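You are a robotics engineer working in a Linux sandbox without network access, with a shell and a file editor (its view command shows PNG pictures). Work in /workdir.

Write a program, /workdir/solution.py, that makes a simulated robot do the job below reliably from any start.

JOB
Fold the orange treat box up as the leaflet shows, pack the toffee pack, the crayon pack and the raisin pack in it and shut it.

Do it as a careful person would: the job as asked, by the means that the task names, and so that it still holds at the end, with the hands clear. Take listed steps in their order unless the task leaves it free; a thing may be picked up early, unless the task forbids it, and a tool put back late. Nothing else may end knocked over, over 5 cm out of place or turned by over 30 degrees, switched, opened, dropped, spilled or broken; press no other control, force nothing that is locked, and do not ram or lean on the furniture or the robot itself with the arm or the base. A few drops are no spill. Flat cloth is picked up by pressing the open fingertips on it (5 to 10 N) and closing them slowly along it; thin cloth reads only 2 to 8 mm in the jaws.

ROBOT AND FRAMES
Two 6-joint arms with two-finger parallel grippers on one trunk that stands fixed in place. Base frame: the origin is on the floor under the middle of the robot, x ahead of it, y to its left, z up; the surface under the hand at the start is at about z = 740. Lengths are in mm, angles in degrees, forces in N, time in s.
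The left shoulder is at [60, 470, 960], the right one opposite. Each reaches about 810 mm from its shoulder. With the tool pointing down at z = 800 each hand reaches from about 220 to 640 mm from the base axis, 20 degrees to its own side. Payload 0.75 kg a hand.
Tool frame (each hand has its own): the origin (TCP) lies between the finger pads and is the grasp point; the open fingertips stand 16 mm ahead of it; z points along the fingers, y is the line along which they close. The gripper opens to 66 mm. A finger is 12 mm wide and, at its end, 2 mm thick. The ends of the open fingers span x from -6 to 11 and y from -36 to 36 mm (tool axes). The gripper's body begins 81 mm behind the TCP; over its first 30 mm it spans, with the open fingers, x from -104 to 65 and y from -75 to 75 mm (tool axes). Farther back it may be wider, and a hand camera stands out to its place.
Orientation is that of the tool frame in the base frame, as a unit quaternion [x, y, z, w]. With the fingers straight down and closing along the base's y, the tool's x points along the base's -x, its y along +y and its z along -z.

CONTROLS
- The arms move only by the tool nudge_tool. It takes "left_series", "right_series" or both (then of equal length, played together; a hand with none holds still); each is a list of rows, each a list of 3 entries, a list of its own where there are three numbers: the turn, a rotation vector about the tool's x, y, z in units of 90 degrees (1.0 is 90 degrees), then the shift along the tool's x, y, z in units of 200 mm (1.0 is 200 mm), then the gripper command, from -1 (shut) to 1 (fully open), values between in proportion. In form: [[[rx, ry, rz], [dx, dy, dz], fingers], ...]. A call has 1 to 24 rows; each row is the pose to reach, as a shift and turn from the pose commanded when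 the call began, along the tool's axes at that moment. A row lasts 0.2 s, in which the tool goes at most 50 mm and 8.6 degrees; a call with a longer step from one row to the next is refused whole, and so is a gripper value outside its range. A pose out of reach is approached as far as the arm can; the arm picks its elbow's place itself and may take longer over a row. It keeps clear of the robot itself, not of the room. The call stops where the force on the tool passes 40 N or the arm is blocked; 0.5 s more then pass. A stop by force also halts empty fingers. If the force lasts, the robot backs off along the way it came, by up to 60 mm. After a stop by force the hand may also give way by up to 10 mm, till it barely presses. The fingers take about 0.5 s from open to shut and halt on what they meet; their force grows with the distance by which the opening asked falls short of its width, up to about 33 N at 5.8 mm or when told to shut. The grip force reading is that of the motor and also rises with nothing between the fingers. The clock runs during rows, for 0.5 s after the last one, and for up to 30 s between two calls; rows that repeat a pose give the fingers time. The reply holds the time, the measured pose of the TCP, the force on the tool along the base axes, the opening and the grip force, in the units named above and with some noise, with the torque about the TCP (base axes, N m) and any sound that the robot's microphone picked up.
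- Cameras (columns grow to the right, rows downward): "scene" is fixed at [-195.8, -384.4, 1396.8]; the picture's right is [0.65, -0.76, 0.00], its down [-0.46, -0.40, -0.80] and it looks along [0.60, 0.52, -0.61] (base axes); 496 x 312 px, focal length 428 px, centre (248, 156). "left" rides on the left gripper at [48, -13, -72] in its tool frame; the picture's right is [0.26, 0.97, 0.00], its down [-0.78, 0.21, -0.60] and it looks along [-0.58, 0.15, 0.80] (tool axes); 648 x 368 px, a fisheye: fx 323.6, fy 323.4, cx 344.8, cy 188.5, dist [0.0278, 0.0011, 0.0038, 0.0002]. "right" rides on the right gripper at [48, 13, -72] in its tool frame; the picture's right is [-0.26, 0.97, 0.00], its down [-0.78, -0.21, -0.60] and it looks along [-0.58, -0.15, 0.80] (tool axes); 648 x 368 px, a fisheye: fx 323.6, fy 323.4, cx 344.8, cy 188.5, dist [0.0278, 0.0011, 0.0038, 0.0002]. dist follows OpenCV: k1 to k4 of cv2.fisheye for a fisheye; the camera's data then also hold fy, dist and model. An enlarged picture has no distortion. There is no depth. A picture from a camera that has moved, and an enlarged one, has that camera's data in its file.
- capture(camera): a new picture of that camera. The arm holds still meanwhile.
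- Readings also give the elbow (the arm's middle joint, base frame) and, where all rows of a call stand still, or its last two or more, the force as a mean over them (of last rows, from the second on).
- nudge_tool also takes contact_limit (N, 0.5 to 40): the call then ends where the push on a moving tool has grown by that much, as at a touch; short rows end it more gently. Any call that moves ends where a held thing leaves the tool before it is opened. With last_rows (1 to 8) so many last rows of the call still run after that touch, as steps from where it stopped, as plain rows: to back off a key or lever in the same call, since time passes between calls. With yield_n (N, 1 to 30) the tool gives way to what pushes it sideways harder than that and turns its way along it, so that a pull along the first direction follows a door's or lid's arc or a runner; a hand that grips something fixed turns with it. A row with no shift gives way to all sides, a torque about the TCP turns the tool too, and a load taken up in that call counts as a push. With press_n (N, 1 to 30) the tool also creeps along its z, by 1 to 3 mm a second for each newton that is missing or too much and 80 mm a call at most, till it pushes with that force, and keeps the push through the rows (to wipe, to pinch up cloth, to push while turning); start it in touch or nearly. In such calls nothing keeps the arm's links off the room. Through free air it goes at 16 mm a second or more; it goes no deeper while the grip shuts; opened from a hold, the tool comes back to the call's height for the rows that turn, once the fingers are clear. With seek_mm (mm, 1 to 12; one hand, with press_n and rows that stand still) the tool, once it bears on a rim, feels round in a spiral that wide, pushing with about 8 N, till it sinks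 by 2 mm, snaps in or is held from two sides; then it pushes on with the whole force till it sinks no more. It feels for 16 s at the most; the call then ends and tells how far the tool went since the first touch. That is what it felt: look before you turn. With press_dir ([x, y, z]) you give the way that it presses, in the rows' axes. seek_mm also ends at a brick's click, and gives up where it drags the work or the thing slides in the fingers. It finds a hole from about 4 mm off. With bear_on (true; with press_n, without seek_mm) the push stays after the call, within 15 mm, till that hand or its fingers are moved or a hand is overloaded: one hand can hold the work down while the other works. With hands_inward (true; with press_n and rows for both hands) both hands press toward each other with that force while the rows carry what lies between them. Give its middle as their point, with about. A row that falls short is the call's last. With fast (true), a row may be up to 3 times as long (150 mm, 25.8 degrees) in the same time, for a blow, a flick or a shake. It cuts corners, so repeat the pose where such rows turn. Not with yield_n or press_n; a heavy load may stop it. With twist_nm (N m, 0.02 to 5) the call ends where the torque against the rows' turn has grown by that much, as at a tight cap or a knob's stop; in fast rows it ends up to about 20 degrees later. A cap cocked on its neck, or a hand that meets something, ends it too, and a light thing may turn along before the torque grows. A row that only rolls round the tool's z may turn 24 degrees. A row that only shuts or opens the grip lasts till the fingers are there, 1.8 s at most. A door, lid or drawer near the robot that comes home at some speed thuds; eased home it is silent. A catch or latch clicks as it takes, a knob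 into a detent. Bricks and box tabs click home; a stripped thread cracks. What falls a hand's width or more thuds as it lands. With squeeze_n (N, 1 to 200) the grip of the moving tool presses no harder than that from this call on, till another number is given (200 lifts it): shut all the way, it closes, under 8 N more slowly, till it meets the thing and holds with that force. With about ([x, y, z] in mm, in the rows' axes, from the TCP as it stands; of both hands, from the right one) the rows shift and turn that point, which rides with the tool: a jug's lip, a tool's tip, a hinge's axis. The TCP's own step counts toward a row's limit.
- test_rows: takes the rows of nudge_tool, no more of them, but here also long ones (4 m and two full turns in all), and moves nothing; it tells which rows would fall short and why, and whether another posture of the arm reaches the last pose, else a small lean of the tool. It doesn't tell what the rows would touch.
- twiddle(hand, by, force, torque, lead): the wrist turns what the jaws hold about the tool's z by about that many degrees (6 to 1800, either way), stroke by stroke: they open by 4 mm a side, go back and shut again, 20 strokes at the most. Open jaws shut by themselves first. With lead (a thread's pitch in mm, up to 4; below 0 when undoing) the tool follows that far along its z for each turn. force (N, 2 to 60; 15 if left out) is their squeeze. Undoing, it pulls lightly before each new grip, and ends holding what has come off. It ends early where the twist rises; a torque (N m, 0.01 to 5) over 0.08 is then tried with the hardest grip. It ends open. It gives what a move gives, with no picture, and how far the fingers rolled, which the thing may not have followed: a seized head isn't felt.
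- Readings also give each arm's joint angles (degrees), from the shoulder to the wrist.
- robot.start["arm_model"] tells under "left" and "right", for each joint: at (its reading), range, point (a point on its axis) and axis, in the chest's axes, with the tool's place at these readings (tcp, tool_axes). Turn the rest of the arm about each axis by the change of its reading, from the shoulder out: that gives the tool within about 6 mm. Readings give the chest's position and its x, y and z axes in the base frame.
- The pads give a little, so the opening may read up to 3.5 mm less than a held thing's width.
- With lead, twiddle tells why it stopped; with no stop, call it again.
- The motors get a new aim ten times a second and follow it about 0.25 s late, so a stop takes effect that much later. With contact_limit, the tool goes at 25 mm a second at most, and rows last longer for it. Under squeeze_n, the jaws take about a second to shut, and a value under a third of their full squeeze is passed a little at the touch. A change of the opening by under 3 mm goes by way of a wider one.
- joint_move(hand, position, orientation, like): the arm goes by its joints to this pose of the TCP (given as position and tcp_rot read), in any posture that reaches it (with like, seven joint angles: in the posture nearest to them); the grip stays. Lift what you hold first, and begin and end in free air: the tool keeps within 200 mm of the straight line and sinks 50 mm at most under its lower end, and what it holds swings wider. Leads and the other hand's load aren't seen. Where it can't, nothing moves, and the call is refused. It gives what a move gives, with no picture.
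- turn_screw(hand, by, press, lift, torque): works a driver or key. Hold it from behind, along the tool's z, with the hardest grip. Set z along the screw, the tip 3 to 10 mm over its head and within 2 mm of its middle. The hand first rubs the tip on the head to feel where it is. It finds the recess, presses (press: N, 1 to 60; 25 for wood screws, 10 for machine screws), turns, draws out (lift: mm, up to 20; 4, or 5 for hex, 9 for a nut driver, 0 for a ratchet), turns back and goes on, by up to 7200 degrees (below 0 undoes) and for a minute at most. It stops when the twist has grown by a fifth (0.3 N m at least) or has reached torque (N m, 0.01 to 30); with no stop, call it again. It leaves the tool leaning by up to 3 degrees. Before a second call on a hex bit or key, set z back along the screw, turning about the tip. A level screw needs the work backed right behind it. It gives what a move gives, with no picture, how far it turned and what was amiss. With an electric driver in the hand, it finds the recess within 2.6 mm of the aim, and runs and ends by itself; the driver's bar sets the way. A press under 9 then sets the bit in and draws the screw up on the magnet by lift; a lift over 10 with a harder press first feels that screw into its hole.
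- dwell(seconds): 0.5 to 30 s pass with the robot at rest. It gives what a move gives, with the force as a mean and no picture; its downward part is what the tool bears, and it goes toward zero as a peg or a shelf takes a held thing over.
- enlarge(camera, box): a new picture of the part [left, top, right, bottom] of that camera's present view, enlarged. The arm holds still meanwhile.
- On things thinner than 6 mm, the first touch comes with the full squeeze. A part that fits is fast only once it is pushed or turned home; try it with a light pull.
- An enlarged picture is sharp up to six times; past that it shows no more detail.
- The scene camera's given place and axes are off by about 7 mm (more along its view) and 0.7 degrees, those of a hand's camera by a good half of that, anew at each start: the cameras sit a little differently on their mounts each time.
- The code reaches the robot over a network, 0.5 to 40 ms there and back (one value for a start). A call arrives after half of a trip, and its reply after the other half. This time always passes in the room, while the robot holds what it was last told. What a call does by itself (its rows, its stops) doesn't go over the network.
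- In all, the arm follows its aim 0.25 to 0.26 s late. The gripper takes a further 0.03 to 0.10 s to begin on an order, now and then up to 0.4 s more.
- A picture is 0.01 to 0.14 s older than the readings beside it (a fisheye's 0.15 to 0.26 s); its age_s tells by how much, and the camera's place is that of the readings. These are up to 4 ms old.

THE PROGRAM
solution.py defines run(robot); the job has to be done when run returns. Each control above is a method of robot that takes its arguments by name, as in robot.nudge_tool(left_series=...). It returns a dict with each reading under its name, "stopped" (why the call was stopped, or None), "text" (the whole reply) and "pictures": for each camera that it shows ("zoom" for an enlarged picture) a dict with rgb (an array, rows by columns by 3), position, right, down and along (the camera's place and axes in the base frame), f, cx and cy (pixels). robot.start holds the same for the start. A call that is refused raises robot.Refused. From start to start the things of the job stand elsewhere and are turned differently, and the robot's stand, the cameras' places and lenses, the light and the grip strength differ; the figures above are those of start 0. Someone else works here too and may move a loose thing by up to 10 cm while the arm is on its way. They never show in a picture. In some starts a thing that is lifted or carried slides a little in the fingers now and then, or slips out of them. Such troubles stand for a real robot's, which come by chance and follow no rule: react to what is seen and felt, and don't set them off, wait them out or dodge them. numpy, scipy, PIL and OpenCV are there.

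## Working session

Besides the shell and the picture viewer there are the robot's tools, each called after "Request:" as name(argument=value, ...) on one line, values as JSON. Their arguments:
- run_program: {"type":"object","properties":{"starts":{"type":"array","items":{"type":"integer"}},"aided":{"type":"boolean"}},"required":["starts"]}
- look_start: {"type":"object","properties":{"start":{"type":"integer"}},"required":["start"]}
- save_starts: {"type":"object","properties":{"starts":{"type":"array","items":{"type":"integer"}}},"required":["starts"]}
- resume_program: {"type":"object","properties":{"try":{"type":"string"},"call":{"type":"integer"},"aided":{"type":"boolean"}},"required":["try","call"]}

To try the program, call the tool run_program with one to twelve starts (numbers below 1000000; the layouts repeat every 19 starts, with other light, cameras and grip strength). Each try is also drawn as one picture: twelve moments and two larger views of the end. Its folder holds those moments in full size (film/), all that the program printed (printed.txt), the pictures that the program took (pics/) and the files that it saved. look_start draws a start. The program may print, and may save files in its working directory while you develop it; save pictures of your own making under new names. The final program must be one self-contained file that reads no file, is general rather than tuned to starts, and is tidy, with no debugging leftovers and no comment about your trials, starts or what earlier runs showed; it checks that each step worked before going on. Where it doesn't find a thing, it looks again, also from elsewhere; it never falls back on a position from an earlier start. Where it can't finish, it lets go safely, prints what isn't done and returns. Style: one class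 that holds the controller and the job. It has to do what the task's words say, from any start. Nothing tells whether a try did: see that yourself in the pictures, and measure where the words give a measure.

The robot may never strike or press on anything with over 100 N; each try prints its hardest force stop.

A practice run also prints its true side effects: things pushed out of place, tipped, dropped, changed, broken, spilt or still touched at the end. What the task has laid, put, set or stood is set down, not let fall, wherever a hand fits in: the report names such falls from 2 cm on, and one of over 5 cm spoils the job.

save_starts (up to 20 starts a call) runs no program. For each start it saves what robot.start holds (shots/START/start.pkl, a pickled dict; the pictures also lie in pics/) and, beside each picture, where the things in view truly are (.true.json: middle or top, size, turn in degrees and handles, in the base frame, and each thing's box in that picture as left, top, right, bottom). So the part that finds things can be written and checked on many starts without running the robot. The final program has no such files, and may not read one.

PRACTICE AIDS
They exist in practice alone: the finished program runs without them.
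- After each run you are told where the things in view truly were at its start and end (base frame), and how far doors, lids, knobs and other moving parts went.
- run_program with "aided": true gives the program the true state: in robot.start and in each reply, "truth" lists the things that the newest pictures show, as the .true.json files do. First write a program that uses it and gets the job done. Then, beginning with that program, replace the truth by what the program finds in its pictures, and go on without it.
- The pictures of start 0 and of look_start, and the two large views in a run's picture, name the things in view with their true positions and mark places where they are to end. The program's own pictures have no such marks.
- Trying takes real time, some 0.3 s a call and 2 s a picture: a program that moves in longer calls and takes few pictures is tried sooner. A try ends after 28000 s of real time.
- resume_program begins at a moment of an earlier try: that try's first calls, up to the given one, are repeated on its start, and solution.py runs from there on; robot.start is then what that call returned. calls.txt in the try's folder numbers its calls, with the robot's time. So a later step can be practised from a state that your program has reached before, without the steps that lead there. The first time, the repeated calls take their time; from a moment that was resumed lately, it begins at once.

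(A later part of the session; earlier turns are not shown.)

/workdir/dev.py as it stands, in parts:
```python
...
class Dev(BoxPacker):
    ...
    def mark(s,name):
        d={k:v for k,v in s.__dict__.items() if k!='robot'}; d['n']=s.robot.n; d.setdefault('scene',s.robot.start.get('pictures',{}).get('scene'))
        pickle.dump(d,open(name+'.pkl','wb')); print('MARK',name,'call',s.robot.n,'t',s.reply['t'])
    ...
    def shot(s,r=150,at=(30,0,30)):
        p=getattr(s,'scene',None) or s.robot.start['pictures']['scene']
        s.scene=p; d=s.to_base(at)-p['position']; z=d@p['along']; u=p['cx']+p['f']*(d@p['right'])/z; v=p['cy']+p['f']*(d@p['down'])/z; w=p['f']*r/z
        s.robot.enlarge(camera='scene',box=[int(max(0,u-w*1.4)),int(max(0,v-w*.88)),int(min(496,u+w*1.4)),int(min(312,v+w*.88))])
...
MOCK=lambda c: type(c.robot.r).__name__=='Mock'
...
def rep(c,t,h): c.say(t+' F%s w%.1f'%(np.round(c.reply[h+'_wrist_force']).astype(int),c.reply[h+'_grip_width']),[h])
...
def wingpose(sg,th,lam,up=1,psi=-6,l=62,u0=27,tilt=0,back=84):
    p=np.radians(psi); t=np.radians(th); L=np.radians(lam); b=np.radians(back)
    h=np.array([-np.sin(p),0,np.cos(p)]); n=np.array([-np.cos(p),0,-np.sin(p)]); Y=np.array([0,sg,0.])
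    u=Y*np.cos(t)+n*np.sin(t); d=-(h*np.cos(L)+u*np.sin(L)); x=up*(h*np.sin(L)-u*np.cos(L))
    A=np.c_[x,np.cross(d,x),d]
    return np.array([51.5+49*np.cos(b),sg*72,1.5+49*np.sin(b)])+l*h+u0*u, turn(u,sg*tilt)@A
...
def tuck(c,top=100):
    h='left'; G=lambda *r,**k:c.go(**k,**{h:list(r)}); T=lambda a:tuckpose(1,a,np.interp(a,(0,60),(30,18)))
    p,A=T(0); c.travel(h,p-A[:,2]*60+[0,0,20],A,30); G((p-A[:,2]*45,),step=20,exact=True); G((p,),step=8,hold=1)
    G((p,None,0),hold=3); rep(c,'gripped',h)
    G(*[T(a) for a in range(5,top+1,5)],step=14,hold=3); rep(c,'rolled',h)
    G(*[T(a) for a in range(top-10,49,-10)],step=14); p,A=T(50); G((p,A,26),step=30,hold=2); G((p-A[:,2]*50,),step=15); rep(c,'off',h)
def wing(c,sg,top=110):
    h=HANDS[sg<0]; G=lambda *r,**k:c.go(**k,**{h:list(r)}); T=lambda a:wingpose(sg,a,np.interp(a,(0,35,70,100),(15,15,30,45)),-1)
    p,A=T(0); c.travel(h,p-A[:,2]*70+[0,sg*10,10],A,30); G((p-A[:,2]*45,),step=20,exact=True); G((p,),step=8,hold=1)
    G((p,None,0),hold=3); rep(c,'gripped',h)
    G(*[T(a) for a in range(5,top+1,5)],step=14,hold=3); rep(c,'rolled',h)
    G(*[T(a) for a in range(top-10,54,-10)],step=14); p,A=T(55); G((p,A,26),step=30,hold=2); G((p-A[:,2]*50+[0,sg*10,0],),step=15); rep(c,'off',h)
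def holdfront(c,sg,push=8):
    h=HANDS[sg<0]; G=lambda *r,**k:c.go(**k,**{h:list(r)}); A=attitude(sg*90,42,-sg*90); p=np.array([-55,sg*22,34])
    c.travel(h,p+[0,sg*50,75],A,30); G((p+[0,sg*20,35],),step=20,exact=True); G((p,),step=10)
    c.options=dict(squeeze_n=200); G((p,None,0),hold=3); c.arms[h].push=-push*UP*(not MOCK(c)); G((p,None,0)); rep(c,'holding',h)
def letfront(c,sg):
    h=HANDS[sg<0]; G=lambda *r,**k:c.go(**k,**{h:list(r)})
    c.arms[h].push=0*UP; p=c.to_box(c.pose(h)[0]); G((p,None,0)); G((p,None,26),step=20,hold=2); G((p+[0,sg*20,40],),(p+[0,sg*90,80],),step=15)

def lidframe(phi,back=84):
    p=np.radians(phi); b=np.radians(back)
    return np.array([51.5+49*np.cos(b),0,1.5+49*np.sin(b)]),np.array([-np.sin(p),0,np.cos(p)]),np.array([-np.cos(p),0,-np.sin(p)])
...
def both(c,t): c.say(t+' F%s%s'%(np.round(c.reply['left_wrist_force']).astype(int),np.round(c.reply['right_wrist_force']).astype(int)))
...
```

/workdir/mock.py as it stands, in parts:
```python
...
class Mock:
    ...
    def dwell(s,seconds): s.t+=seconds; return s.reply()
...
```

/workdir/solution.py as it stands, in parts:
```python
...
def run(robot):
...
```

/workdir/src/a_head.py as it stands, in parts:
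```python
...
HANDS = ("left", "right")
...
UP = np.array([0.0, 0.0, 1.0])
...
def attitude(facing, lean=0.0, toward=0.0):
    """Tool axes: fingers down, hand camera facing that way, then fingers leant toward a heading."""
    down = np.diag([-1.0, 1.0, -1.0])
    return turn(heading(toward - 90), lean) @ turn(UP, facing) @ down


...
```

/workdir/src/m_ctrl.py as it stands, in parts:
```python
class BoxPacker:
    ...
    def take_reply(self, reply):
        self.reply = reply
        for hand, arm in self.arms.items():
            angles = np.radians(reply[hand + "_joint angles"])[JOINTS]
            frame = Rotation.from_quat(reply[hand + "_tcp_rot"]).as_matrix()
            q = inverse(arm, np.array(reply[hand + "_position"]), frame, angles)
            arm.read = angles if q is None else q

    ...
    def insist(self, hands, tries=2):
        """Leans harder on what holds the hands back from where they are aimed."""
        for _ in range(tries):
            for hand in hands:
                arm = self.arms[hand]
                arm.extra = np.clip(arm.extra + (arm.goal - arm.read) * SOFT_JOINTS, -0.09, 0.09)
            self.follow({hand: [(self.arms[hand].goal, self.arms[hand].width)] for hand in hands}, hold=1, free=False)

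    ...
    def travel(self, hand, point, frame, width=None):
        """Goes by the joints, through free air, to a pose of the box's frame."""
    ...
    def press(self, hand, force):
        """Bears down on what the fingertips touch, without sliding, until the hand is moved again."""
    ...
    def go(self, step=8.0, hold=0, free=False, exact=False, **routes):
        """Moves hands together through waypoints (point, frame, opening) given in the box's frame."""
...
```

```bash
cd /workdir && cat >> dev.py <<'E'
def clear(o,A): return 1.5+5.5*abs(o@A[:,0])+2*abs(o@A[:,1])
def wt(sg,th,A,phi=-6,l=58,u0=30,off=0):
    H,h,n=lidframe(phi); t=np.radians(th); Y=np.array([0,sg,0.]); o=Y*np.sin(t)-n*np.cos(t)
    return H+72*Y+l*h+u0*(Y*np.cos(t)+n*np.sin(t))+o*(clear(o,A)+off)
def wingpush(c,sg,top=175):
    h=HANDS[sg<0]; G=lambda *r,**k:c.go(**k,**{h:list(r)})
    def T(a,off=0):
        s=np.clip((a-40)/130,0,1); A=attitude(sg*(10+10*s),62,-sg*(100-26*s)); return wt(sg,a,A,off=off),A
    p,A=T(0,16); c.travel(h,p+[0,sg*50,25],A,0); G((p,),step=20,exact=True)
    for lo,hi in ((0,40),(50,90),(100,140),(150,top)):
        G(*[T(a) for a in list(range(lo,hi,10))+[hi]],step=8,hold=1); rep(c,'wing %d'%hi,h)
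    c.insist([h],2); rep(c,'insisted',h); c.arms[h].extra=np.zeros(6)
    G(*[T(a) for a in range(160,69,-15)],step=12); G((T(70)[0]+[0,sg*60,30],),step=20); rep(c,'off',h)
def lidtip(phi,A,y,l=82,off=0):
    H,h,n=lidframe(phi); return H+[0,y,0]+l*h-n*(clear(n,A)+off)
def tucktip(phi,th,A,y,u0=22,off=0):
    H,h,n=lidframe(phi); t=np.radians(th); o=h*np.sin(t)-n*np.cos(t)
    return H+[0,y,0]+100*h+u0*(h*np.cos(t)+n*np.sin(t))+o*(clear(o,A)+off)
E
cat > ex/e33.py <<'E'
def run(robot):
    c=Dev(robot,state='/workdir/runs/055_start5/tuck.pkl'); tb=(lambda:None) if MOCK(c) else c.true_box
    wingpush(c,1); tb(); c.mark('lwing')
    letfront(c,-1); holdfront(c,1); tb(); wingpush(c,-1); tb(); c.mark('wings')
    h='right'; G=lambda *r,**k:c.go(**k,**{h:list(r)}); A=attitude(0,40,100)
    c.travel(h,lidtip(-6,A,-130,off=20),A,0); G((lidtip(-6,A,-40,off=20),),step=20)
    for lo,hi in ((-5,10),(15,20),(25,30),(35,40)):
        G(*[(lidtip(a,A,-40),) for a in range(lo,hi+1,5)],step=8,hold=1); rep(c,'lid %d'%hi,h)
    letfront(c,1); rep(c,'free',h); c.mark('lid40')
    G(*[(lidtip(a,A,-40),) for a in range(45,56,5)],step=8,hold=1); rep(c,'lid',h); c.mark('lid55'); c.shot(110,(0,0,50))
E
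./b ex/e33.py && python3 mock.py 5 | grep -v "^[0-9]"
```

```text
MARK lwing call 272 t 17.7
MARK wings call 293 t 48.6
MARK lid40 call 302 t 60.9
MARK lid55 call 303 t 62.2
mock ok t=62 calls=44 pics=1
left [ 15.   9. 102.  68.  23. -55.] [ 52.  37. 133. 120.  65.  70.]
right [ 21.  19.  56.  41.  29. -36.] [ 51.  49. 116. 108.  70.  79.]
```

Request:
resume_program(try="055_start5", call=259, aided=true)

```text
start 5: the program ran to its end; ended at 535 s after 48 calls; force stops 0; side effects: treat box lid is still touched; picture: runs/057_start5/film.png
truly, at the start (base frame, mm): orange treat box middle [399.0, 89.0, 741.0], turned -88.0 degrees; toffee pack middle [337.0, -168.0, 749.0], turned -99.0 degrees; orange treat box inside top [403.0, 89.0, 743.0], turned -88.0 degrees; crayon pack middle [540.0, -110.0, 748.0], turned -93.0 degrees; raisin pack middle [519.0, -186.0, 749.0], turned -90.0 degrees; orange treat box back wall middle [475.0, 91.0, 741.0], turned to -0.0 degrees (shut 90.0, open 0.0); orange treat box front wall middle [323.0, 86.0, 741.0], turned to 0.0 degrees (shut 90.0, open 0.0); orange treat box left outer wall middle [395.0, 197.0, 741.0], turned to -0.0 degrees (shut 90.0, open 0.0); orange treat box left back ear middle [470.0, 193.0, 741.0], turned to 0.0 degrees (shut 90.0, open 0.0); orange treat box left front ear middle [321.0, 188.0, 741.0], turned to -0.0 degrees (shut 90.0, open 0.0); orange treat box left wall top middle [394.0, 224.0, 741.0], turned to -0.0 degrees (shut 90.0, open 0.0); orange treat box right outer wall middle [403.0, -19.0, 741.0], turned to -0.0 degrees (shut 90.0, open 0.0); orange treat box left inner wall middle [393.0, 251.0, 741.0], turned to 0.0 degrees (shut 90.0, open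 0.0); orange treat box right back ear middle [477.0, -11.0, 741.0], turned to 0.0 degrees (shut 90.0, open 0.0); orange treat box right front ear middle [328.0, -16.0, 741.0], turned to -0.0 degrees (shut 90.0, open 0.0); orange treat box lid middle [549.0, 94.0, 741.0], turned to -0.0 degrees (shut 90.0, open 0.0)
truly, at the end (base frame, mm): orange treat box middle [319.0, 37.0, 741.0], turned -113.0 degrees; toffee pack middle [335.0, 72.0, 752.0], turned -115.0 degrees; orange treat box inside top [322.0, 36.0, 743.0], turned -113.0 degrees; crayon pack middle [312.0, 28.0, 751.0], turned -114.0 degrees; raisin pack middle [306.0, -16.0, 752.0], turned -109.0 degrees; orange treat box lid middle [357.0, 21.0, 840.0], turned to 8.0 degrees (shut 90.0, open 0.0); orange treat box right lid wing middle [319.0, -59.0, 840.0], turned to 15.8 degrees (shut 90.0, open 0.0); orange treat box tuck flap middle [333.0, 31.0, 900.0], turned to 48.5 degrees (shut 90.0, open 0.0); orange treat box back wall middle [366.0, 18.0, 766.0], turned to 91.6 degrees (shut 90.0, open 0.0); orange treat box right wall top middle [288.0, -37.0, 791.0], turned to 86.8 degrees (shut 90.0, open 0.0); orange treat box left wall top middle [349.0, 111.0, 791.0], turned to 80.1 degrees (shut 90.0, open 0.0); orange treat box right back ear middle [314.0, -48.0, 764.0], turned to 89.4 degrees (shut 90.0, open 0.0); orange treat box left front ear middle [323.0, 122.0, 764.0], turned to 89.5 degrees (shut 90.0, open 0.0); orange treat box left lid wing middle [392.0, 104.0, 841.0], turned to -1.7 degrees (shut 90.0, open 0.0); orange treat box right inner wall middle [289.0, -33.0, 767.0], turned to 92.3 degrees (shut 90.0, open 0.0); orange treat box right outer wall middle [287.0, -40.0, 766.0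], turned to 89.4 degrees (shut 90.0, open 0.0)
truly, parts that move: orange treat box back wall turns from 90 (shut) to 0 (open) degrees: -0 at the start, -0 to 91.6 on the way, 91.6 at the end; orange treat box front wall turns from 90 (shut) to 0 (open) degrees: 0 at the start, 0 to 91.6 on the way, 91.6 at the end; orange treat box left outer wall turns from 90 (shut) to 0 (open) degrees: -0 at the start, -0 to 89.5 on the way, 89.5 at the end; orange treat box left back ear turns from 90 (shut) to 0 (open) degrees: 0 at the start, 0 to 89.5 on the way, 89.5 at the end; orange treat box left front ear turns from 90 (shut) to 0 (open) degrees: -0 at the start, -0 to 89.5 on the way, 89.5 at the end; orange treat box left wall top turns from 90 (shut) to 0 (open) degrees: -0 at the start, -0 to 80.1 on the way, 80.1 at the end; orange treat box right outer wall turns from 90 (shut) to 0 (open) degrees: -0 at the start, -0 to 89.4 on the way, 89.4 at the end; orange treat box left inner wall turns from 90 (shut) to 0 (open) degrees: 0 at the start, 0 to 99 on the way, 98.9 at the end
0 rbe=89 lt=80 ro=89 rt=87 ri=92 lw=32 B~95
270 insisted F[ 3  2 -3] w0.0 L[ 52.2  42.2 108. ] e[-1.1 -0.5 -0.9] box[0. 0. 5.] 0 t4 F=92 LID=10 TK=48 rfe=89 lbe=90 rbe=89 lt=80 ro=89 rt=87 ri=92 lw=35 B~96
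272 off F[ 2 -2 -1] w0.0 L[ 36.5 145.3 143. ] e[ 0.4 -1.1  2.3] box[-1.  1.  5.] 1 t4 F=92 B=92 lfe=90 rfe=89 rbe=89 ro=89 rt=87 ri=92 lw=16
MARK lwing call 272 t 485.9
283 holding F[ 3 -5  3] w2.2 L[-54.9  24.7  33.7] e[ 0.1  2.7 -0.3] box[-3. -1.  2.] -0 t1 F=92 B=92 lfe=90 rfe=89 lbe=90 lo=90 lt=80 li=99 rt=87
289 wing 40 F[ 6  3 -1] w0.0 R[ 48.1 -99.2 111.3] e[ 0.1 -0.4  1.9] box[-1.  1.  3.] -1 t2 F=91 B=92 lfe=90 lbe=90 rbe=89 lo=90 lt=80 li=99 ro=89 rt=87 LID~95
290 wing 90 F[ 6  0 -2] w0.0 R[ 37.2 -78.4 114.4] e[ 4.3 -3.4  3.3] box[-1.  1.  4.] -1 t3 F=92 LID=10 lfe=90 lbe=90 rbe=89 lo=90 lt=80 li=99 ro=89 rt=87 rw=12 B~94
291 wing 140 F[ 4 -1 -2] w0.0 R[ 44.4 -56.9 112.9] e[ 5.  -4.3  2.6] box[-1.  1.  4.] -1 t3 F=92 LID=9 TK=48 lfe=90 lbe=90 rbe=89 lo=90 lt=80 li=99 rt=87 rw=22 B~95
292 wing 175 F[-2 -5  2] w0.0 R[ 59.  -48.1 107.7] e[ 5.7 -5.4 -1.2] box[-1.  2.  4.] -0 t2 F=92 LID=5 TK=48 lfe=90 lbe=90 rbe=89 lo=90 lt=80 li=99 rt=87 rw=34 B~94
294 insisted F[-1 -6  2] w0.0 R[ 53.5 -42.9 110.1] e[ 0.2 -0.2  1.2] box[-1.  2.  5.] -1 t4 F=92 LID=8 TK=48 lfe=90 lbe=90 rbe=89 lo=90 lt=80 li=99 rt=87 rw=35 B~95
296 off F[ 4  2 -2] w0.0 R[  34.8 -145.3  144.2] e[-1.3  1.2  3.5] box[-3.  0.  4.] -3 t3 F=92 B=92 lfe=90 rfe=89 lbe=90 lo=90 lt=80 li=99 lw=13 rw=16
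MARK wings call 296 t 520.7
299 lid 10 F[ 5  4 -1] w0.0 R[ 49.4 -41.8 131.9] e[ 0.1 -1.8 -0.3] box[0. 1. 3.] 1 t2 F=92 B=92 TK=48 lfe=90 lbe=90 lo=90 lt=80 li=99 rt=87 rw=16
300 lid 20 F[ 6  4 -1] w0.0 R[ 38.4 -42.4 131.9] e[ 3.3 -2.4  2.2] box[0. 1. 4.] 1 t2 F=92 B=92 LID=9 TK=48 lfe=90 lbe=90 lo=90 lt=80 li=99 rt=87 rw=16
301 lid 30 F[7 4 0] w0.0 R[ 29.1 -43.4 130.7] e[ 7.8 -3.4  6.2] box[-1.  0.  4.] -0 t3 F=92 B=92 LID=14 TK=48 lfe=90 lbe=90 lo=90 lt=80 li=99 rt=87 rw=16
302 lid 40 F[10  3  0] w0.0 R[ 19.  -44.2 126.7] e[10.4 -4.2  9.7] box[-2. -1.  5.] -1 t3 F=92 B=92 LID=20 TK=48 lfe=90 lbe=90 lo=90 lt=80 li=99 rt=87 rw=16
305 free F[ 3  1 -1] w0.0 R[ 11.  -40.3 125.5] e[ 2.4 -0.3  8.4] box[-21.  -3.   1.] -18 t0 B=92 LID=10 TK=48 lfe=90 rbe=89 lo=90 lt=80 li=99 rt=87 rw=16 F~92
MARK lid40 call 305 t 533.4
306 lid F[ 3  4 -1] w0.0 R[ -6.9 -41.9 104.8] e[ 0.6 -1.9  3.3] box[-38.   2.   1.] -26 t0 B=92 LID=8 TK=48 lfe=90 rbe=89 lt=80 ro=89 rt=87 ri=92 rw=16 F~92
MARK lid55 call 306 t 534.8
```

```bash
cd /workdir
python3 - <<'E'
s=open('dev.py').read()
s=s.replace("def wing(c,sg,top=110):","def wing(c,sg,top=110,keep=False):").replace("    G(*[T(a) for a in range(top-10,54,-10)],step=14); p,A=T(55)","    if keep: return G(*[T(a) for a in range(top-5,94,-5)],step=14)\n    G(*[T(a) for a in range(top-10,54,-10)],step=14); p,A=T(55)")
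s+='''
def swing2(c,sg,end=56):
    h,o=HANDS[sg<0],HANDS[sg>0]; B=attitude(0,50,sg*90)
    c.travel(o,wt(-sg,60,B,off=12)+[0,-sg*50,25],B,0); c.go(step=15,exact=True,**{o:[(wt(-sg,60,B,off=12),)]})
    c.options=dict(squeeze_n=14); c.arms[h].push=-4*UP*(not MOCK(c))
    def GO(L,**k): c.go(**{h:[wingpose(sg,95,np.interp(p,(-6,56),(42,10)),-1,psi=p) for t,p in L],o:[(wt(-sg,t,B,p,l=62,u0=28),) for t,p in L]},**k)
    GO([(t,-6) for t in (60,75,90,100)],step=8,hold=1); both(c,'in'); c.insist([o],1); both(c,'insisted')
    for lo,hi in ((0,10),(15,25),(30,40),(44,end)):
        GO([(100,p) for p in list(range(lo,hi,4))+[hi]],step=8,hold=1); both(c,'phi %d'%hi)
    c.take_reply(c.robot.dwell(seconds=5)); c.arms[o].extra=np.zeros(6); c.arms[h].push=0*UP
    p=wt(-sg,100,B,end,l=62,u0=28); c.go(step=15,**{o:[(p+[0,-sg*20,8],),(p+[0,-sg*70,50],)]})
    c.go(step=8,**{h:[wingpose(sg,92,np.interp(p,(end,30),(10,30)),-1,psi=p) for p in range(end,29,-4)]}); both(c,'back')
    p,A=wingpose(sg,92,30,-1,psi=30); c.options=dict(squeeze_n=200); c.go(step=20,hold=2,**{h:[(p,A,18)]}); both(c,'open')
    c.go(step=12,hold=1,**{h:[(p-A[:,2]*35+[-5,sg*4,-5],),(p-A[:,2]*60+[0,sg*50,0],)]}); both(c,'off')
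'''
open('dev.py','w').write(s)
E
cat > ex/e34.py <<'E'
def run(robot):
    c=Dev(robot,state='/workdir/runs/055_start5/lwing.pkl'); tb=(lambda:None) if MOCK(c) else c.true_box
    letfront(c,-1); holdfront(c,1); tb(); wing(c,-1,120,True); letfront(c,1); tb(); c.mark('grip')
    swing2(c,-1); c.mark('swung'); c.shot(110,(0,0,50))
E
./b ex/e34.py && python3 mock.py 5 | grep -v "^[0-9]"
```

```text
   GAP call 20 [131 129 127 125 123 119 114 112 109 105 102  97  91  83  61  52  44  35  26  20  19  20  17   8]
   GAP call 21 [8 8 8]
MARK grip call 298 t 43.7
   ROOM call 33 table 35 platform 11 bucket 98
   ROOM call 35 table 6 platform -46 bucket 389
MARK swung call 311 t 71.5
mock ok t=72 calls=37 pics=1
left [ 22.   3. 115.  -2.  23. -50.] [ 52.  31. 134.  98.  45.  70.]
right [  39.   19.   52. -103.   29.  -54.] [ 78.  55. 116.  76.  84. 156.]
```

```bash
cd /workdir && python3 - <<'E'
s=open('dev.py').read()
s=s.replace("np.interp(p,(end,30),(10,30))","np.interp(p,(30,end),(30,10))").replace("(p-A[:,2]*35+[-5,sg*4,-5],),(p-A[:,2]*60+[0,sg*50,0],)","(p+[-26,0,-10],),(p+[-30,sg*60,0],),(p+[-20,sg*90,40],)")
open('dev.py','w').write(s)
E
./b ex/e34.py && python3 mock.py 5 | grep -v "^[0-9]"
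```

```text
   GAP call 20 [131 129 127 125 123 119 114 112 109 105 102  97  91  83  61  52  44  35  26  20  19  20  17   8]
   GAP call 21 [8 8 8]
MARK grip call 298 t 43.7
   ROOM call 33 table 35 platform 11 bucket 98
MARK swung call 311 t 70.7
mock ok t=71 calls=37 pics=1
left [ 22.   3. 115.  -2.  23. -50.] [ 52.  31. 134.  98.  45.  70.]
right [ 39.  19.  52. -91.  29. -54.] [ 76.  53. 120.  76.  84. 146.]
```

```bash
cd /workdir && sed -i 's/wing(c,-1,120,True)/wing(c,-1,110,True)/' ex/e34.py && ./b ex/e34.py && python3 mock.py 5 | grep -v "^[0-9]"
```

```text
   GAP call 20 [131 129 127 125 123 119 114 112 109 105 102  97  91  83  61  52  44  35  26  20  19  20  20  20]
MARK grip call 298 t 42.9
   ROOM call 33 table 35 platform 11 bucket 98
MARK swung call 311 t 69.9
mock ok t=70 calls=37 pics=1
left [ 22.   3. 115.  -2.  23. -50.] [ 52.  31. 134.  98.  45.  70.]
right [ 39.  19.  55. -91.  29. -54.] [ 76.  45. 120.  76.  84. 146.]
```

Request:
resume_program(try="055_start5", call=273, aided=true)

```text
start 5: the program ran to its end; ended at 571 s after 42 calls; force stops 0; side effects: none; picture: runs/058_start5/film.png
truly, at the start (base frame, mm): orange treat box middle [399.0, 89.0, 741.0], turned -88.0 degrees; toffee pack middle [337.0, -168.0, 749.0], turned -99.0 degrees; orange treat box inside top [403.0, 89.0, 743.0], turned -88.0 degrees; crayon pack middle [540.0, -110.0, 748.0], turned -93.0 degrees; raisin pack middle [519.0, -186.0, 749.0], turned -90.0 degrees; orange treat box back wall middle [475.0, 91.0, 741.0], turned to -0.0 degrees (shut 90.0, open 0.0); orange treat box front wall middle [323.0, 86.0, 741.0], turned to 0.0 degrees (shut 90.0, open 0.0); orange treat box left outer wall middle [395.0, 197.0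, 741.0], turned to -0.0 degrees (shut 90.0, open 0.0); orange treat box left back ear middle [470.0, 193.0, 741.0], turned to 0.0 degrees (shut 90.0, open 0.0); orange treat box left front ear middle [321.0, 188.0, 741.0], turned to -0.0 degrees (shut 90.0, open 0.0); orange treat box left wall top middle [394.0, 224.0, 741.0], turned to -0.0 degrees (shut 90.0, open 0.0); orange treat box right outer wall middle [403.0, -19.0, 741.0], turned to -0.0 degrees (shut 90.0, open 0.0); orange treat box left inner wall middle [393.0, 251.0, 741.0], turned to 0.0 degrees (shut 90.0, open 0.0); orange treat box right back ear middle [477.0, -11.0, 741.0], turned to 0.0 degrees (shut 90.0, open 0.0); orange treat box right front ear middle [328.0, -16.0, 741.0], turned to -0.0 degrees (shut 90.0, open 0.0); orange treat box lid middle [549.0, 94.0, 741.0], turned to -0.0 degrees (shut 90.0, open 0.0)
truly, at the end (base frame, mm): orange treat box middle [387.0, 40.0, 741.0], turned -87.0 degrees; toffee pack middle [384.0, 77.0, 752.0], turned -88.0 degrees; orange treat box inside top [391.0, 40.0, 743.0], turned -87.0 degrees; crayon pack middle [390.0, 30.0, 751.0], turned -86.0 degrees; raisin pack middle [395.0, -14.0, 752.0], turned -86.0 degrees; orange treat box left lid wing middle [396.0, 115.0, 825.0], turned to 79.2 degrees (shut 90.0, open 0.0); orange treat box left wall top middle [384.0, 120.0, 791.0], turned to 80.1 degrees (shut 90.0, open 0.0); orange treat box right lid wing middle [402.0, -35.0, 825.0], turned to 79.1 degrees (shut 90.0, open 0.0); orange treat box left front ear middle [354.0, 118.0, 765.0], turned to 89.4 degrees (shut 90.0, open 0.0); orange treat box left outer wall middle [383.0, 123.0, 766.0], turned to 89.5 degrees (shut 90.0, open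 0.0); orange treat box left inner wall middle [384.0, 116.0, 768.0], turned to 99.0 degrees (shut 90.0, open 0.0); orange treat box right wall top middle [391.0, -41.0, 791.0], turned to 86.8 degrees (shut 90.0, open 0.0); orange treat box left back ear middle [414.0, 121.0, 765.0], turned to 89.4 degrees (shut 90.0, open 0.0); orange treat box right front ear middle [361.0, -42.0, 765.0], turned to 89.4 degrees (shut 90.0, open 0.0); orange treat box right outer wall middle [391.0, -44.0, 766.0], turned to 89.4 degrees (shut 90.0, open 0.0); orange treat box tuck flap middle [370.0, 39.0, 886.0], turned to 30.6 degrees (shut 90.0, open 0.0)
truly, parts that move: orange treat box back wall turns from 90 (shut) to 0 (open) degrees: -0 at the start, -0 to 83.5 on the way, 83.3 at the end; orange treat box front wall turns from 90 (shut) to 0 (open) degrees: 0 at the start, 0 to 88.8 on the way, 88.8 at the end; orange treat box left outer wall turns from 90 (shut) to 0 (open) degrees: -0 at the start, -0 to 89.5 on the way, 89.5 at the end; orange treat box left back ear turns from 90 (shut) to 0 (open) degrees: 0 at the start, 0 to 89.4 on the way, 89.4 at the end; orange treat box left front ear turns from 90 (shut) to 0 (open) degrees: -0 at the start, -0 to 89.4 on the way, 89.4 at the end; orange treat box left wall top turns from 90 (shut) to 0 (open) degrees: -0 at the start, -0 to 80.1 on the way, 80.1 at the end; orange treat box right outer wall turns from 90 (shut) to 0 (open) degrees: -0 at the start, -0 to 89.4 on the way, 89.4 at the end; orange treat box left inner wall turns from 90 (shut) to 0 (open) degrees: 0 at the start, 0 to 99 on the way, 99 at the end
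284 holding F[ 1 -6 14] w2.6 L[-55.6  22.9  33.9] e[-0.6  0.9 -0.1] box[-2. -2.  2.] -0 t0 F=88 B=84 lfe=89 rfe=89 lbe=89 lo=90 lt=80 li=99 ro=89 rt=87 lw=60 LID~83
292 gripped F[ 1 -2  4] w1.9 R[ 63.5 -99.4 111.5] e[ 0.4 -0.4 -0.4] box[0. 1. 1.] -0 t0 F=88 TK=38 lfe=89 lbe=89 rbe=89 lo=90 lt=80 li=99 rt=87 B~84
294 rolled F[-3 -5 -2] w1.9 R[ 34.1 -60.9 113.5] e[-3.7  1.9 -1. ] box[1. 1. 2.] -0 t0 F=89 LID=5 TK=38 lfe=89 lbe=89 rbe=89 lo=90 lt=80 li=99 rt=87 rw=109 B~84
MARK grip call 298 t 540.0
304 in F[-3  2  2][-2 -4  8] L[ 36.1  71.2 114. ] e[ 1.   0.4 -0.9] R[ 32.5 -70.4 114.7] e[-3.9 -0.8 -0. ] box[0. 1. 2.] -3 t0 TK=38 lbe=89 rbe=89 lo=90 lt=80 li=99 rt=87 ri=92 lw=94 rw=93 B~83
305 insisted F[ 3  0 -3][-3 -4  7] L[ 35.6  70.5 114.7] e[ 0.6 -0.3 -0.1] R[ 32.5 -70.4 114.7] e[-3.9 -0.8 -0. ] box[0. 1. 2.] -3 t0 TK=38 lbe=89 rbe=89 lo=90 lt=80 li=99 rt=87 ri=92 lw=96 rw=93 B~83
306 phi 10 F[3 0 0][3 4 5] L[ 19.1  69.7 109.1] e[ 1.  -1.1  2.8] R[ 16.  -70.3 108.7] e[-3.4 -0.6  2.1] box[0. 1. 2.] -3 t0 LID=9 TK=38 lbe=89 lo=90 lt=80 li=99 ro=89 rt=87 ri=92 lw=99 rw=92 B~87
307 phi 25 F[0 1 2][-3  1  9] L[ 5.3 70.4 93.6] e[ 0.4 -0.4 -0.8] R[ -1.  -70.5  93.8] e[-7.  -0.9 -1.3] box[1. 1. 2.] -4 t1 LID=26 TK=38 lbe=89 lo=90 lt=80 li=99 ro=89 rt=87 ri=92 lw=97 rw=92 B~88
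308 phi 40 F[1 0 1][-2  2  8] L[-4.9 70.  80.1] e[-0.  -0.8  0.5] R[-10.  -72.   78.4] e[-6.2 -2.4 -2.1] box[ 1. -0.  3.] -4 t1 lfe=89 rfe=89 lbe=89 lo=90 lt=80 li=99 ro=89 rt=87 ri=92 lw=95 rw=91 B~88 F~89 LID~129
309 phi 56 F[1 0 2][-1  1  8] L[-11.6  70.   62.5] e[-1.  -0.6  1. ] R[-14.2 -72.6  60.5] e[-4.4 -2.9 -2.1] box[ 1. -1.  4.] -3 t2 lfe=89 rfe=89 lbe=89 lo=90 lt=80 li=99 ro=89 rt=87 ri=92 lw=94 rw=92 B~88 F~89 LID~144
312 back F[ 2 -1 -2][ 0  0 -3] L[ -9.8 140.  115.9] e[ 0.7 -0.6  4.4] R[  1.  -70.9  88.9] e[0.1 0.2 0.4] box[29. -1. 15.] -1 t15 F=89 LID=38 TK=17 rfe=89 rbe=89 lt=80 ro=89 rt=87 ri=92 lw=84 rw=90 B~103
313 open F[ 2 -1 -2][-1  0 -2] L[-10.  140.1 115.9] e[ 0.5 -0.5  4.4] R[  2.6 -70.5  93.1] e[0.4 0.5 2.6] box[24.  1.  1.] -2 t0 F=89 LID=33 TK=31 rfe=89 rbe=89 lt=80 ro=89 rt=87 ri=92 lw=79 rw=79 B~88
314 off F[ 3  0 -2][ 1  4 -1] L[-10.4 140.3 115.9] e[ 0.2 -0.3  4.4] R[ -18.  -161.6  134.1] e[-0.2 -0.5  3.6] box[24.  1.  1.] -2 t0 TK=31 lfe=89 rfe=89 lbe=89 lo=90 lt=80 li=99 ro=89 rt=87 lw=79 rw=79 B~88 F~89 LID~121
MARK swung call 314 t 571.1
```

```bash
cd /workdir
cat >> dev.py <<'E'
def shut(c):
    A=attitude(0,35,-90); B=attitude(0,52,8); L=lambda p,**k:(lidtip(p,A,35,**k),A); R=lambda p,t,**k:(tucktip(p,t,B,-15,**k),B)
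    c.travel('left',L(30,off=30)[0]+[0,30,20],A,0); c.go(step=20,exact=True,left=[L(30,off=15)])
    c.go(step=8,hold=1,left=[L(p) for p in range(30,54,4)]); both(c,'lid')
    c.travel('right',R(52,30,off=40)[0]+[-10,-40,0],B,0); c.go(step=20,exact=True,right=[R(52,30,off=15,u0=28)])
    for lo,hi in ((30,60),(70,90),(100,112)):
        c.go(step=8,hold=1,right=[R(52,t,u0=27) for t in list(range(lo,hi,10))+[hi]]); both(c,'tuck %d'%hi)
    c.insist(['right'],2); both(c,'insisted'); c.mark('tucked')
    for lo,hi in ((55,61),(64,70),(73,79)):
        c.go(step=8,hold=1,left=[L(p) for p in range(lo,hi+1,3)],right=[R(p,112,u0=np.interp(p,(52,64,79),(27,24,8))) for p in range(lo,hi+1,3)]); both(c,'phi %d'%hi)
    c.arms['right'].extra=np.zeros(6); c.go(step=12,hold=1,right=[((-75,-15,75),),((-75,-70,110),)]); both(c,'away')
    c.go(step=8,hold=1,left=[L(p) for p in range(82,94,3)]); both(c,'home'); c.press('left',10); both(c,'pressed'); c.mark('home')
    c.go(step=10,hold=3,left=[L(90,off=8),L(90,off=60)]); both(c,'off'); c.take_reply(c.robot.dwell(seconds=10)); both(c,'later')
E
cat > ex/e35.py <<'E'
def run(robot):
    c=Dev(robot,state='/workdir/runs/058_start5/swung.pkl'); tb=(lambda:None) if MOCK(c) else c.true_box
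    tb(); shut(c); c.shot(110,(0,0,50))
E
./b ex/e35.py && python3 mock.py 5 | grep -v "^[0-9]"
```

```text
MARK tucked call 328 t 17.6
MARK home call 334 t 26.4
mock ok t=39 calls=21 pics=1
left [ 29.  15.  99.  33.  23. -34.] [ 49.  30. 128.  74.  43.  17.]
right [ 73.  22.  91. -81.  49. 118.] [ 81.  42. 114. -66.  53. 132.]
```

Request:
resume_program(try="058_start5", call=314, aided=true)

```text
start 5: the program ran to its end; ended at 612 s after 23 calls; force stops 0; side effects: none; picture: runs/059_start5/film.png
truly, at the start (base frame, mm): orange treat box middle [399.0, 89.0, 741.0], turned -88.0 degrees; toffee pack middle [337.0, -168.0, 749.0], turned -99.0 degrees; orange treat box inside top [403.0, 89.0, 743.0], turned -88.0 degrees; crayon pack middle [540.0, -110.0, 748.0], turned -93.0 degrees; raisin pack middle [519.0, -186.0, 749.0], turned -90.0 degrees; orange treat box back wall middle [475.0, 91.0, 741.0], turned to -0.0 degrees (shut 90.0, open 0.0); orange treat box front wall middle [323.0, 86.0, 741.0], turned to 0.0 degrees (shut 90.0, open 0.0); orange treat box left outer wall middle [395.0, 197.0, 741.0], turned to -0.0 degrees (shut 90.0, open 0.0); orange treat box left back ear middle [470.0, 193.0, 741.0], turned to 0.0 degrees (shut 90.0, open 0.0); orange treat box left front ear middle [321.0, 188.0, 741.0], turned to -0.0 degrees (shut 90.0, open 0.0); orange treat box left wall top middle [394.0, 224.0, 741.0], turned to -0.0 degrees (shut 90.0, open 0.0); orange treat box right outer wall middle [403.0, -19.0, 741.0], turned to -0.0 degrees (shut 90.0, open 0.0); orange treat box left inner wall middle [393.0, 251.0, 741.0], turned to 0.0 degrees (shut 90.0, open 0.0); orange treat box right back ear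 middle [477.0, -11.0, 741.0], turned to 0.0 degrees (shut 90.0, open 0.0); orange treat box right front ear middle [328.0, -16.0, 741.0], turned to -0.0 degrees (shut 90.0, open 0.0); orange treat box lid middle [549.0, 94.0, 741.0], turned to -0.0 degrees (shut 90.0, open 0.0)
truly, at the end (base frame, mm): orange treat box middle [306.0, 47.0, 741.0], turned -66.0 degrees; toffee pack middle [289.0, 82.0, 752.0], turned -67.0 degrees; orange treat box inside top [310.0, 49.0, 743.0], turned -66.0 degrees; crayon pack middle [312.0, 40.0, 751.0], turned -64.0 degrees; raisin pack middle [333.0, -1.0, 752.0], turned -64.0 degrees; orange treat box lid middle [330.0, 58.0, 833.0], turned to 33.8 degrees (shut 90.0, open 0.0); orange treat box right lid wing middle [347.0, -17.0, 825.0], turned to 79.5 degrees (shut 90.0, open 0.0); orange treat box tuck flap middle [288.0, 38.0, 881.0], turned to 41.7 degrees (shut 90.0, open 0.0); orange treat box right wall top middle [339.0, -26.0, 791.0], turned to 86.8 degrees (shut 90.0, open 0.0); orange treat box left lid wing middle [286.0, 120.0, 825.0], turned to 79.6 degrees (shut 90.0, open 0.0); orange treat box right front ear middle [312.0, -38.0, 765.0], turned to 89.4 degrees (shut 90.0, open 0.0); orange treat box back wall middle [354.0, 68.0, 766.0], turned to 88.4 degrees (shut 90.0, open 0.0); orange treat box right inner wall middle [338.0, -23.0, 767.0], turned to 92.4 degrees (shut 90.0, open 0.0); orange treat box right outer wall middle [341.0, -29.0, 766.0], turned to 89.4 degrees (shut 90.0, open 0.0); orange treat box right back ear middle [367.0, -14.0, 765.0], turned to 89.4 degrees (shut 90.0, open 0.0); orange treat box left wall top middle [274.0, 120.0, 791.0], turned to 80.5 degrees (shut 90.0,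 open 0.0)
truly, parts that move: orange treat box back wall turns from 90 (shut) to 0 (open) degrees: -0 at the start, -0 to 88.4 on the way, 88.4 at the end; orange treat box front wall turns from 90 (shut) to 0 (open) degrees: 0 at the start, 0 to 88.8 on the way, 88.7 at the end; orange treat box left outer wall turns from 90 (shut) to 0 (open) degrees: -0 at the start, -0 to 89.5 on the way, 89.5 at the end; orange treat box left back ear turns from 90 (shut) to 0 (open) degrees: 0 at the start, 0 to 89.4 on the way, 89.4 at the end; orange treat box left front ear turns from 90 (shut) to 0 (open) degrees: -0 at the start, -0 to 89.4 on the way, 89.4 at the end; orange treat box left wall top turns from 90 (shut) to 0 (open) degrees: -0 at the start, -0 to 80.5 on the way, 80.5 at the end; orange treat box right outer wall turns from 90 (shut) to 0 (open) degrees: -0 at the start, -0 to 89.4 on the way, 89.4 at the end; orange treat box left inner wall turns from 90 (shut) to 0 (open) degrees: 0 at the start, 0 to 99 on the way, 98.6 at the end
 tuck 60 F[ 3 -2  0][0 1 3] L[  0.7  34.  112.1] e[ 3.1 -1.   4.6] R[-49.4 -17.  102.6] e[-0.6 -2.  -3.2] box[-21.  33.   1.] 20 t0 F=89 B=88 LID=34 TK=42 rfe=89 lt=80 ro=89 rt=87 ri=92 lw=80 rw=80
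325 tuck 90 F[ 3 -2 -1][-2 -3  2] L[  0.5  34.1 112.2] e[ 2.9 -0.9  4.7] R[-39.5 -14.6  91.3] e[ 0.7  0.4 -0.3] box[-21.  33.   1.] 20 t0 F=89 B=88 LID=34 TK=42 rfe=89 lt=80 ro=89 rt=87 ri=92 lw=80 rw=80
326 tuck 112 F[ 2 -1  0][-1 -5  1] L[ -0.1  34.  112.2] e[ 2.3 -1.   4.7] R[-32.4 -14.3  85.9] e[ 0.8  0.7 -1. ] box[-21.  33.   1.] 20 t0 F=89 B=88 LID=34 TK=42 rfe=89 rbe=89 ro=89 rt=87 ri=92 lw=80 rw=80
328 insisted F[2 0 0][-1 -4  1] L[ -0.3  34.1 112.4] e[ 2.1 -0.9  4.9] R[-32.8 -13.9  86.8] e[ 0.4  1.1 -0.1] box[-21.  33.   1.] 20 t0 F=89 B=88 LID=34 TK=42 rfe=89 rbe=89 ro=89 rt=87 ri=92 lw=80 rw=80
MARK tucked call 328 t 589.7
329 phi 61 F[ 2 -1  2][0 0 2] L[-9.4 34.7 96.8] e[ 3.2 -0.3  2.3] R[-38.8 -17.2  71.7] e[-0.5 -2.2 -3. ] box[-39.  27.   1.] 19 t0 F=89 B=88 LID=34 TK=42 rfe=89 rbe=89 ro=89 rt=87 ri=92 lw=80 rw=80
330 phi 70 F[2 0 2][0 0 1] L[-16.6  34.1  83.9] e[ 2.3 -0.9  1.4] R[-43.2 -17.9  64. ] e[-1.3 -2.9 -2.7] box[-53.  22.   1.] 18 t0 F=89 B=88 LID=34 TK=42 rfe=89 rbe=89 ro=89 rt=87 ri=92 lw=80 rw=80
331 phi 79 F[2 0 2][0 1 1] L[-20.4  33.4  70.9] e[ 2.8 -1.6  1.4] R[-47.3 -16.4  56.7] e[-1.7 -1.4 -3.7] box[-64.  17.   1.] 19 t0 F=89 B=88 LID=34 TK=42 rfe=89 rbe=89 ro=89 rt=87 ri=92 lw=80 rw=80
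332 away F[ 2 -1  2][ 1  4 -2] L[-20.8  33.8  70. ] e[ 2.3 -1.2  0.5] R[-76.2 -70.6 112.3] e[-1.2 -0.6  2.3] box[-65.  17.   1.] 19 t0 B=88 LID=34 TK=42 rfe=89 lbe=89 rbe=89 lt=80 li=99 rt=87 lw=80 rw=80 F~89
333 home F[1 0 1][ 0  4 -2] L[-22.5  34.6  53.3] e[ 3.  -0.4  1.7] R[-76.2 -71.  112.4] e[-1.2 -1.   2.4] box[-76.  13.   2.] 21 t0 B=88 LID=34 TK=42 rfe=89 lbe=89 rbe=89 lt=80 li=99 rt=87 lw=80 rw=80 F~89
334 pressed F[1 0 1][ 1  3 -2] L[-27.4  45.5  35.9] e[ -5.   11.  -17.4] R[-76.1 -71.1 112.5] e[-1.1 -1.1  2.5] box[-78.  12.   1.] 21 t0 B=88 LID=34 TK=42 rfe=89 lbe=89 lo=90 lt=80 li=99 rt=87 lw=80 rw=80 F~89
MARK home call 334 t 598.8
335 off F[-1  0 -2][ 0  3 -2] L[-24.3  35.4 113.5] e[1.  0.4 0.6] R[-76.1 -71.1 112.8] e[-1.1 -1.1  2.8] box[-81.  11.   1.] 21 t0 B=88 LID=34 TK=42 rfe=89 rbe=89 lt=80 ro=89 rt=87 ri=92 lw=80 rw=80 F~89
336 later F[ 0  0 -2][ 0  2 -2] L[-23.   34.2 117.8] e[ 2.4 -0.8  4.9] R[-75.7 -71.5 114.4] e[-0.7 -1.5  4.4] box[-81.  11.   1.] 21 t0 B=88 LID=34 TK=42 rfe=89 rbe=89 lt=80 ro=89 rt=87 ri=92 lw=80 rw=80 F~89
```

```bash
cd /workdir
python3 - <<'E'
s=open('dev.py').read()
i=s.index("    c.take_reply(c.robot.dwell(seconds=5)); c.arms[o].extra"); j=s.index("def shut(c)")
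s=s[:i]+'''    c.arms[o].extra=np.zeros(6); c.arms[h].push=0*UP; c.mark('down')
    p=wt(-sg,100,B,end,l=62,u0=28); A=attitude(0,35,sg*90); L=lambda **k:(lidtip(end,A,-sg*35,**k),A)
    c.go(step=15,exact=True,**{o:[(p+[0,-sg*25,8],),(p+[0,-sg*30,60],),L(off=20)]}); c.go(step=5,hold=1,**{o:[L(off=-1)]}); both(c,'on lid')
    p,A=wingpose(sg,92,10,-1,psi=end); c.options=dict(squeeze_n=200); c.go(step=20,hold=2,**{h:[(p,A,12)]}); both(c,'open')
    c.go(step=10,hold=1,**{h:[(p+[-40,0,3],),(p+[-42,sg*45,6],),(p+[-40,sg*60,50],attitude(0,52,0),0)]}); both(c,'off')
'''+s[j:]
s=s.replace('''    c.travel('left',L(30,off=30)[0]+[0,30,20],A,0); c.go(step=20,exact=True,left=[L(30,off=15)])
    c.go(step=8,hold=1,left=[L(p) for p in range(30,54,4)]); both(c,'lid')
    c.travel('right',R(52,30,off=40)[0]+[-10,-40,0],B,0); c.go(step=20,exact=True,right=[R(52,30,off=15,u0=28)])''','''    c.go(step=20,exact=True,right=[(R(56,25,off=25)[0]+[-10,-70,0],B,0),R(56,25,off=15,u0=28)])''')
s=s.replace("right=[R(52,t,u0=27)","right=[R(56,t,u0=27)").replace("((55,61),(64,70),(73,79))","((58,61),(64,70),(73,79))").replace("(52,64,79),(27,24,8)","(56,64,79),(27,24,8)")
open('dev.py','w').write(s)
E
cat > ex/e36.py <<'E'
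def run(robot):
    c=Dev(robot,state='/workdir/runs/058_start5/grip.pkl'); tb=(lambda:None) if MOCK(c) else c.true_box
    swing2(c,-1); c.mark('handed'); shut(c); c.shot(110,(0,0,50))
E
./b ex/e36.py && python3 mock.py 5 | grep -v "^[0-9]"
```

```text
   ROOM call 11 table 36 platform 10 bucket 98
MARK down call 309 t 16.3
   ROOM call 15 table 34 platform 8 bucket 401
MARK handed call 314 t 26.6
MARK tucked call 321 t 35.9
MARK home call 327 t 44.5
mock ok t=57 calls=30 pics=1
left [ 22.  10. 105.  38.  23. -50.] [ 49.  30. 133.  94.  46.  58.]
right [ 63.  21.  80. -91.  48.  88.] [ 81.  44. 116. -41.  64. 152.]
```

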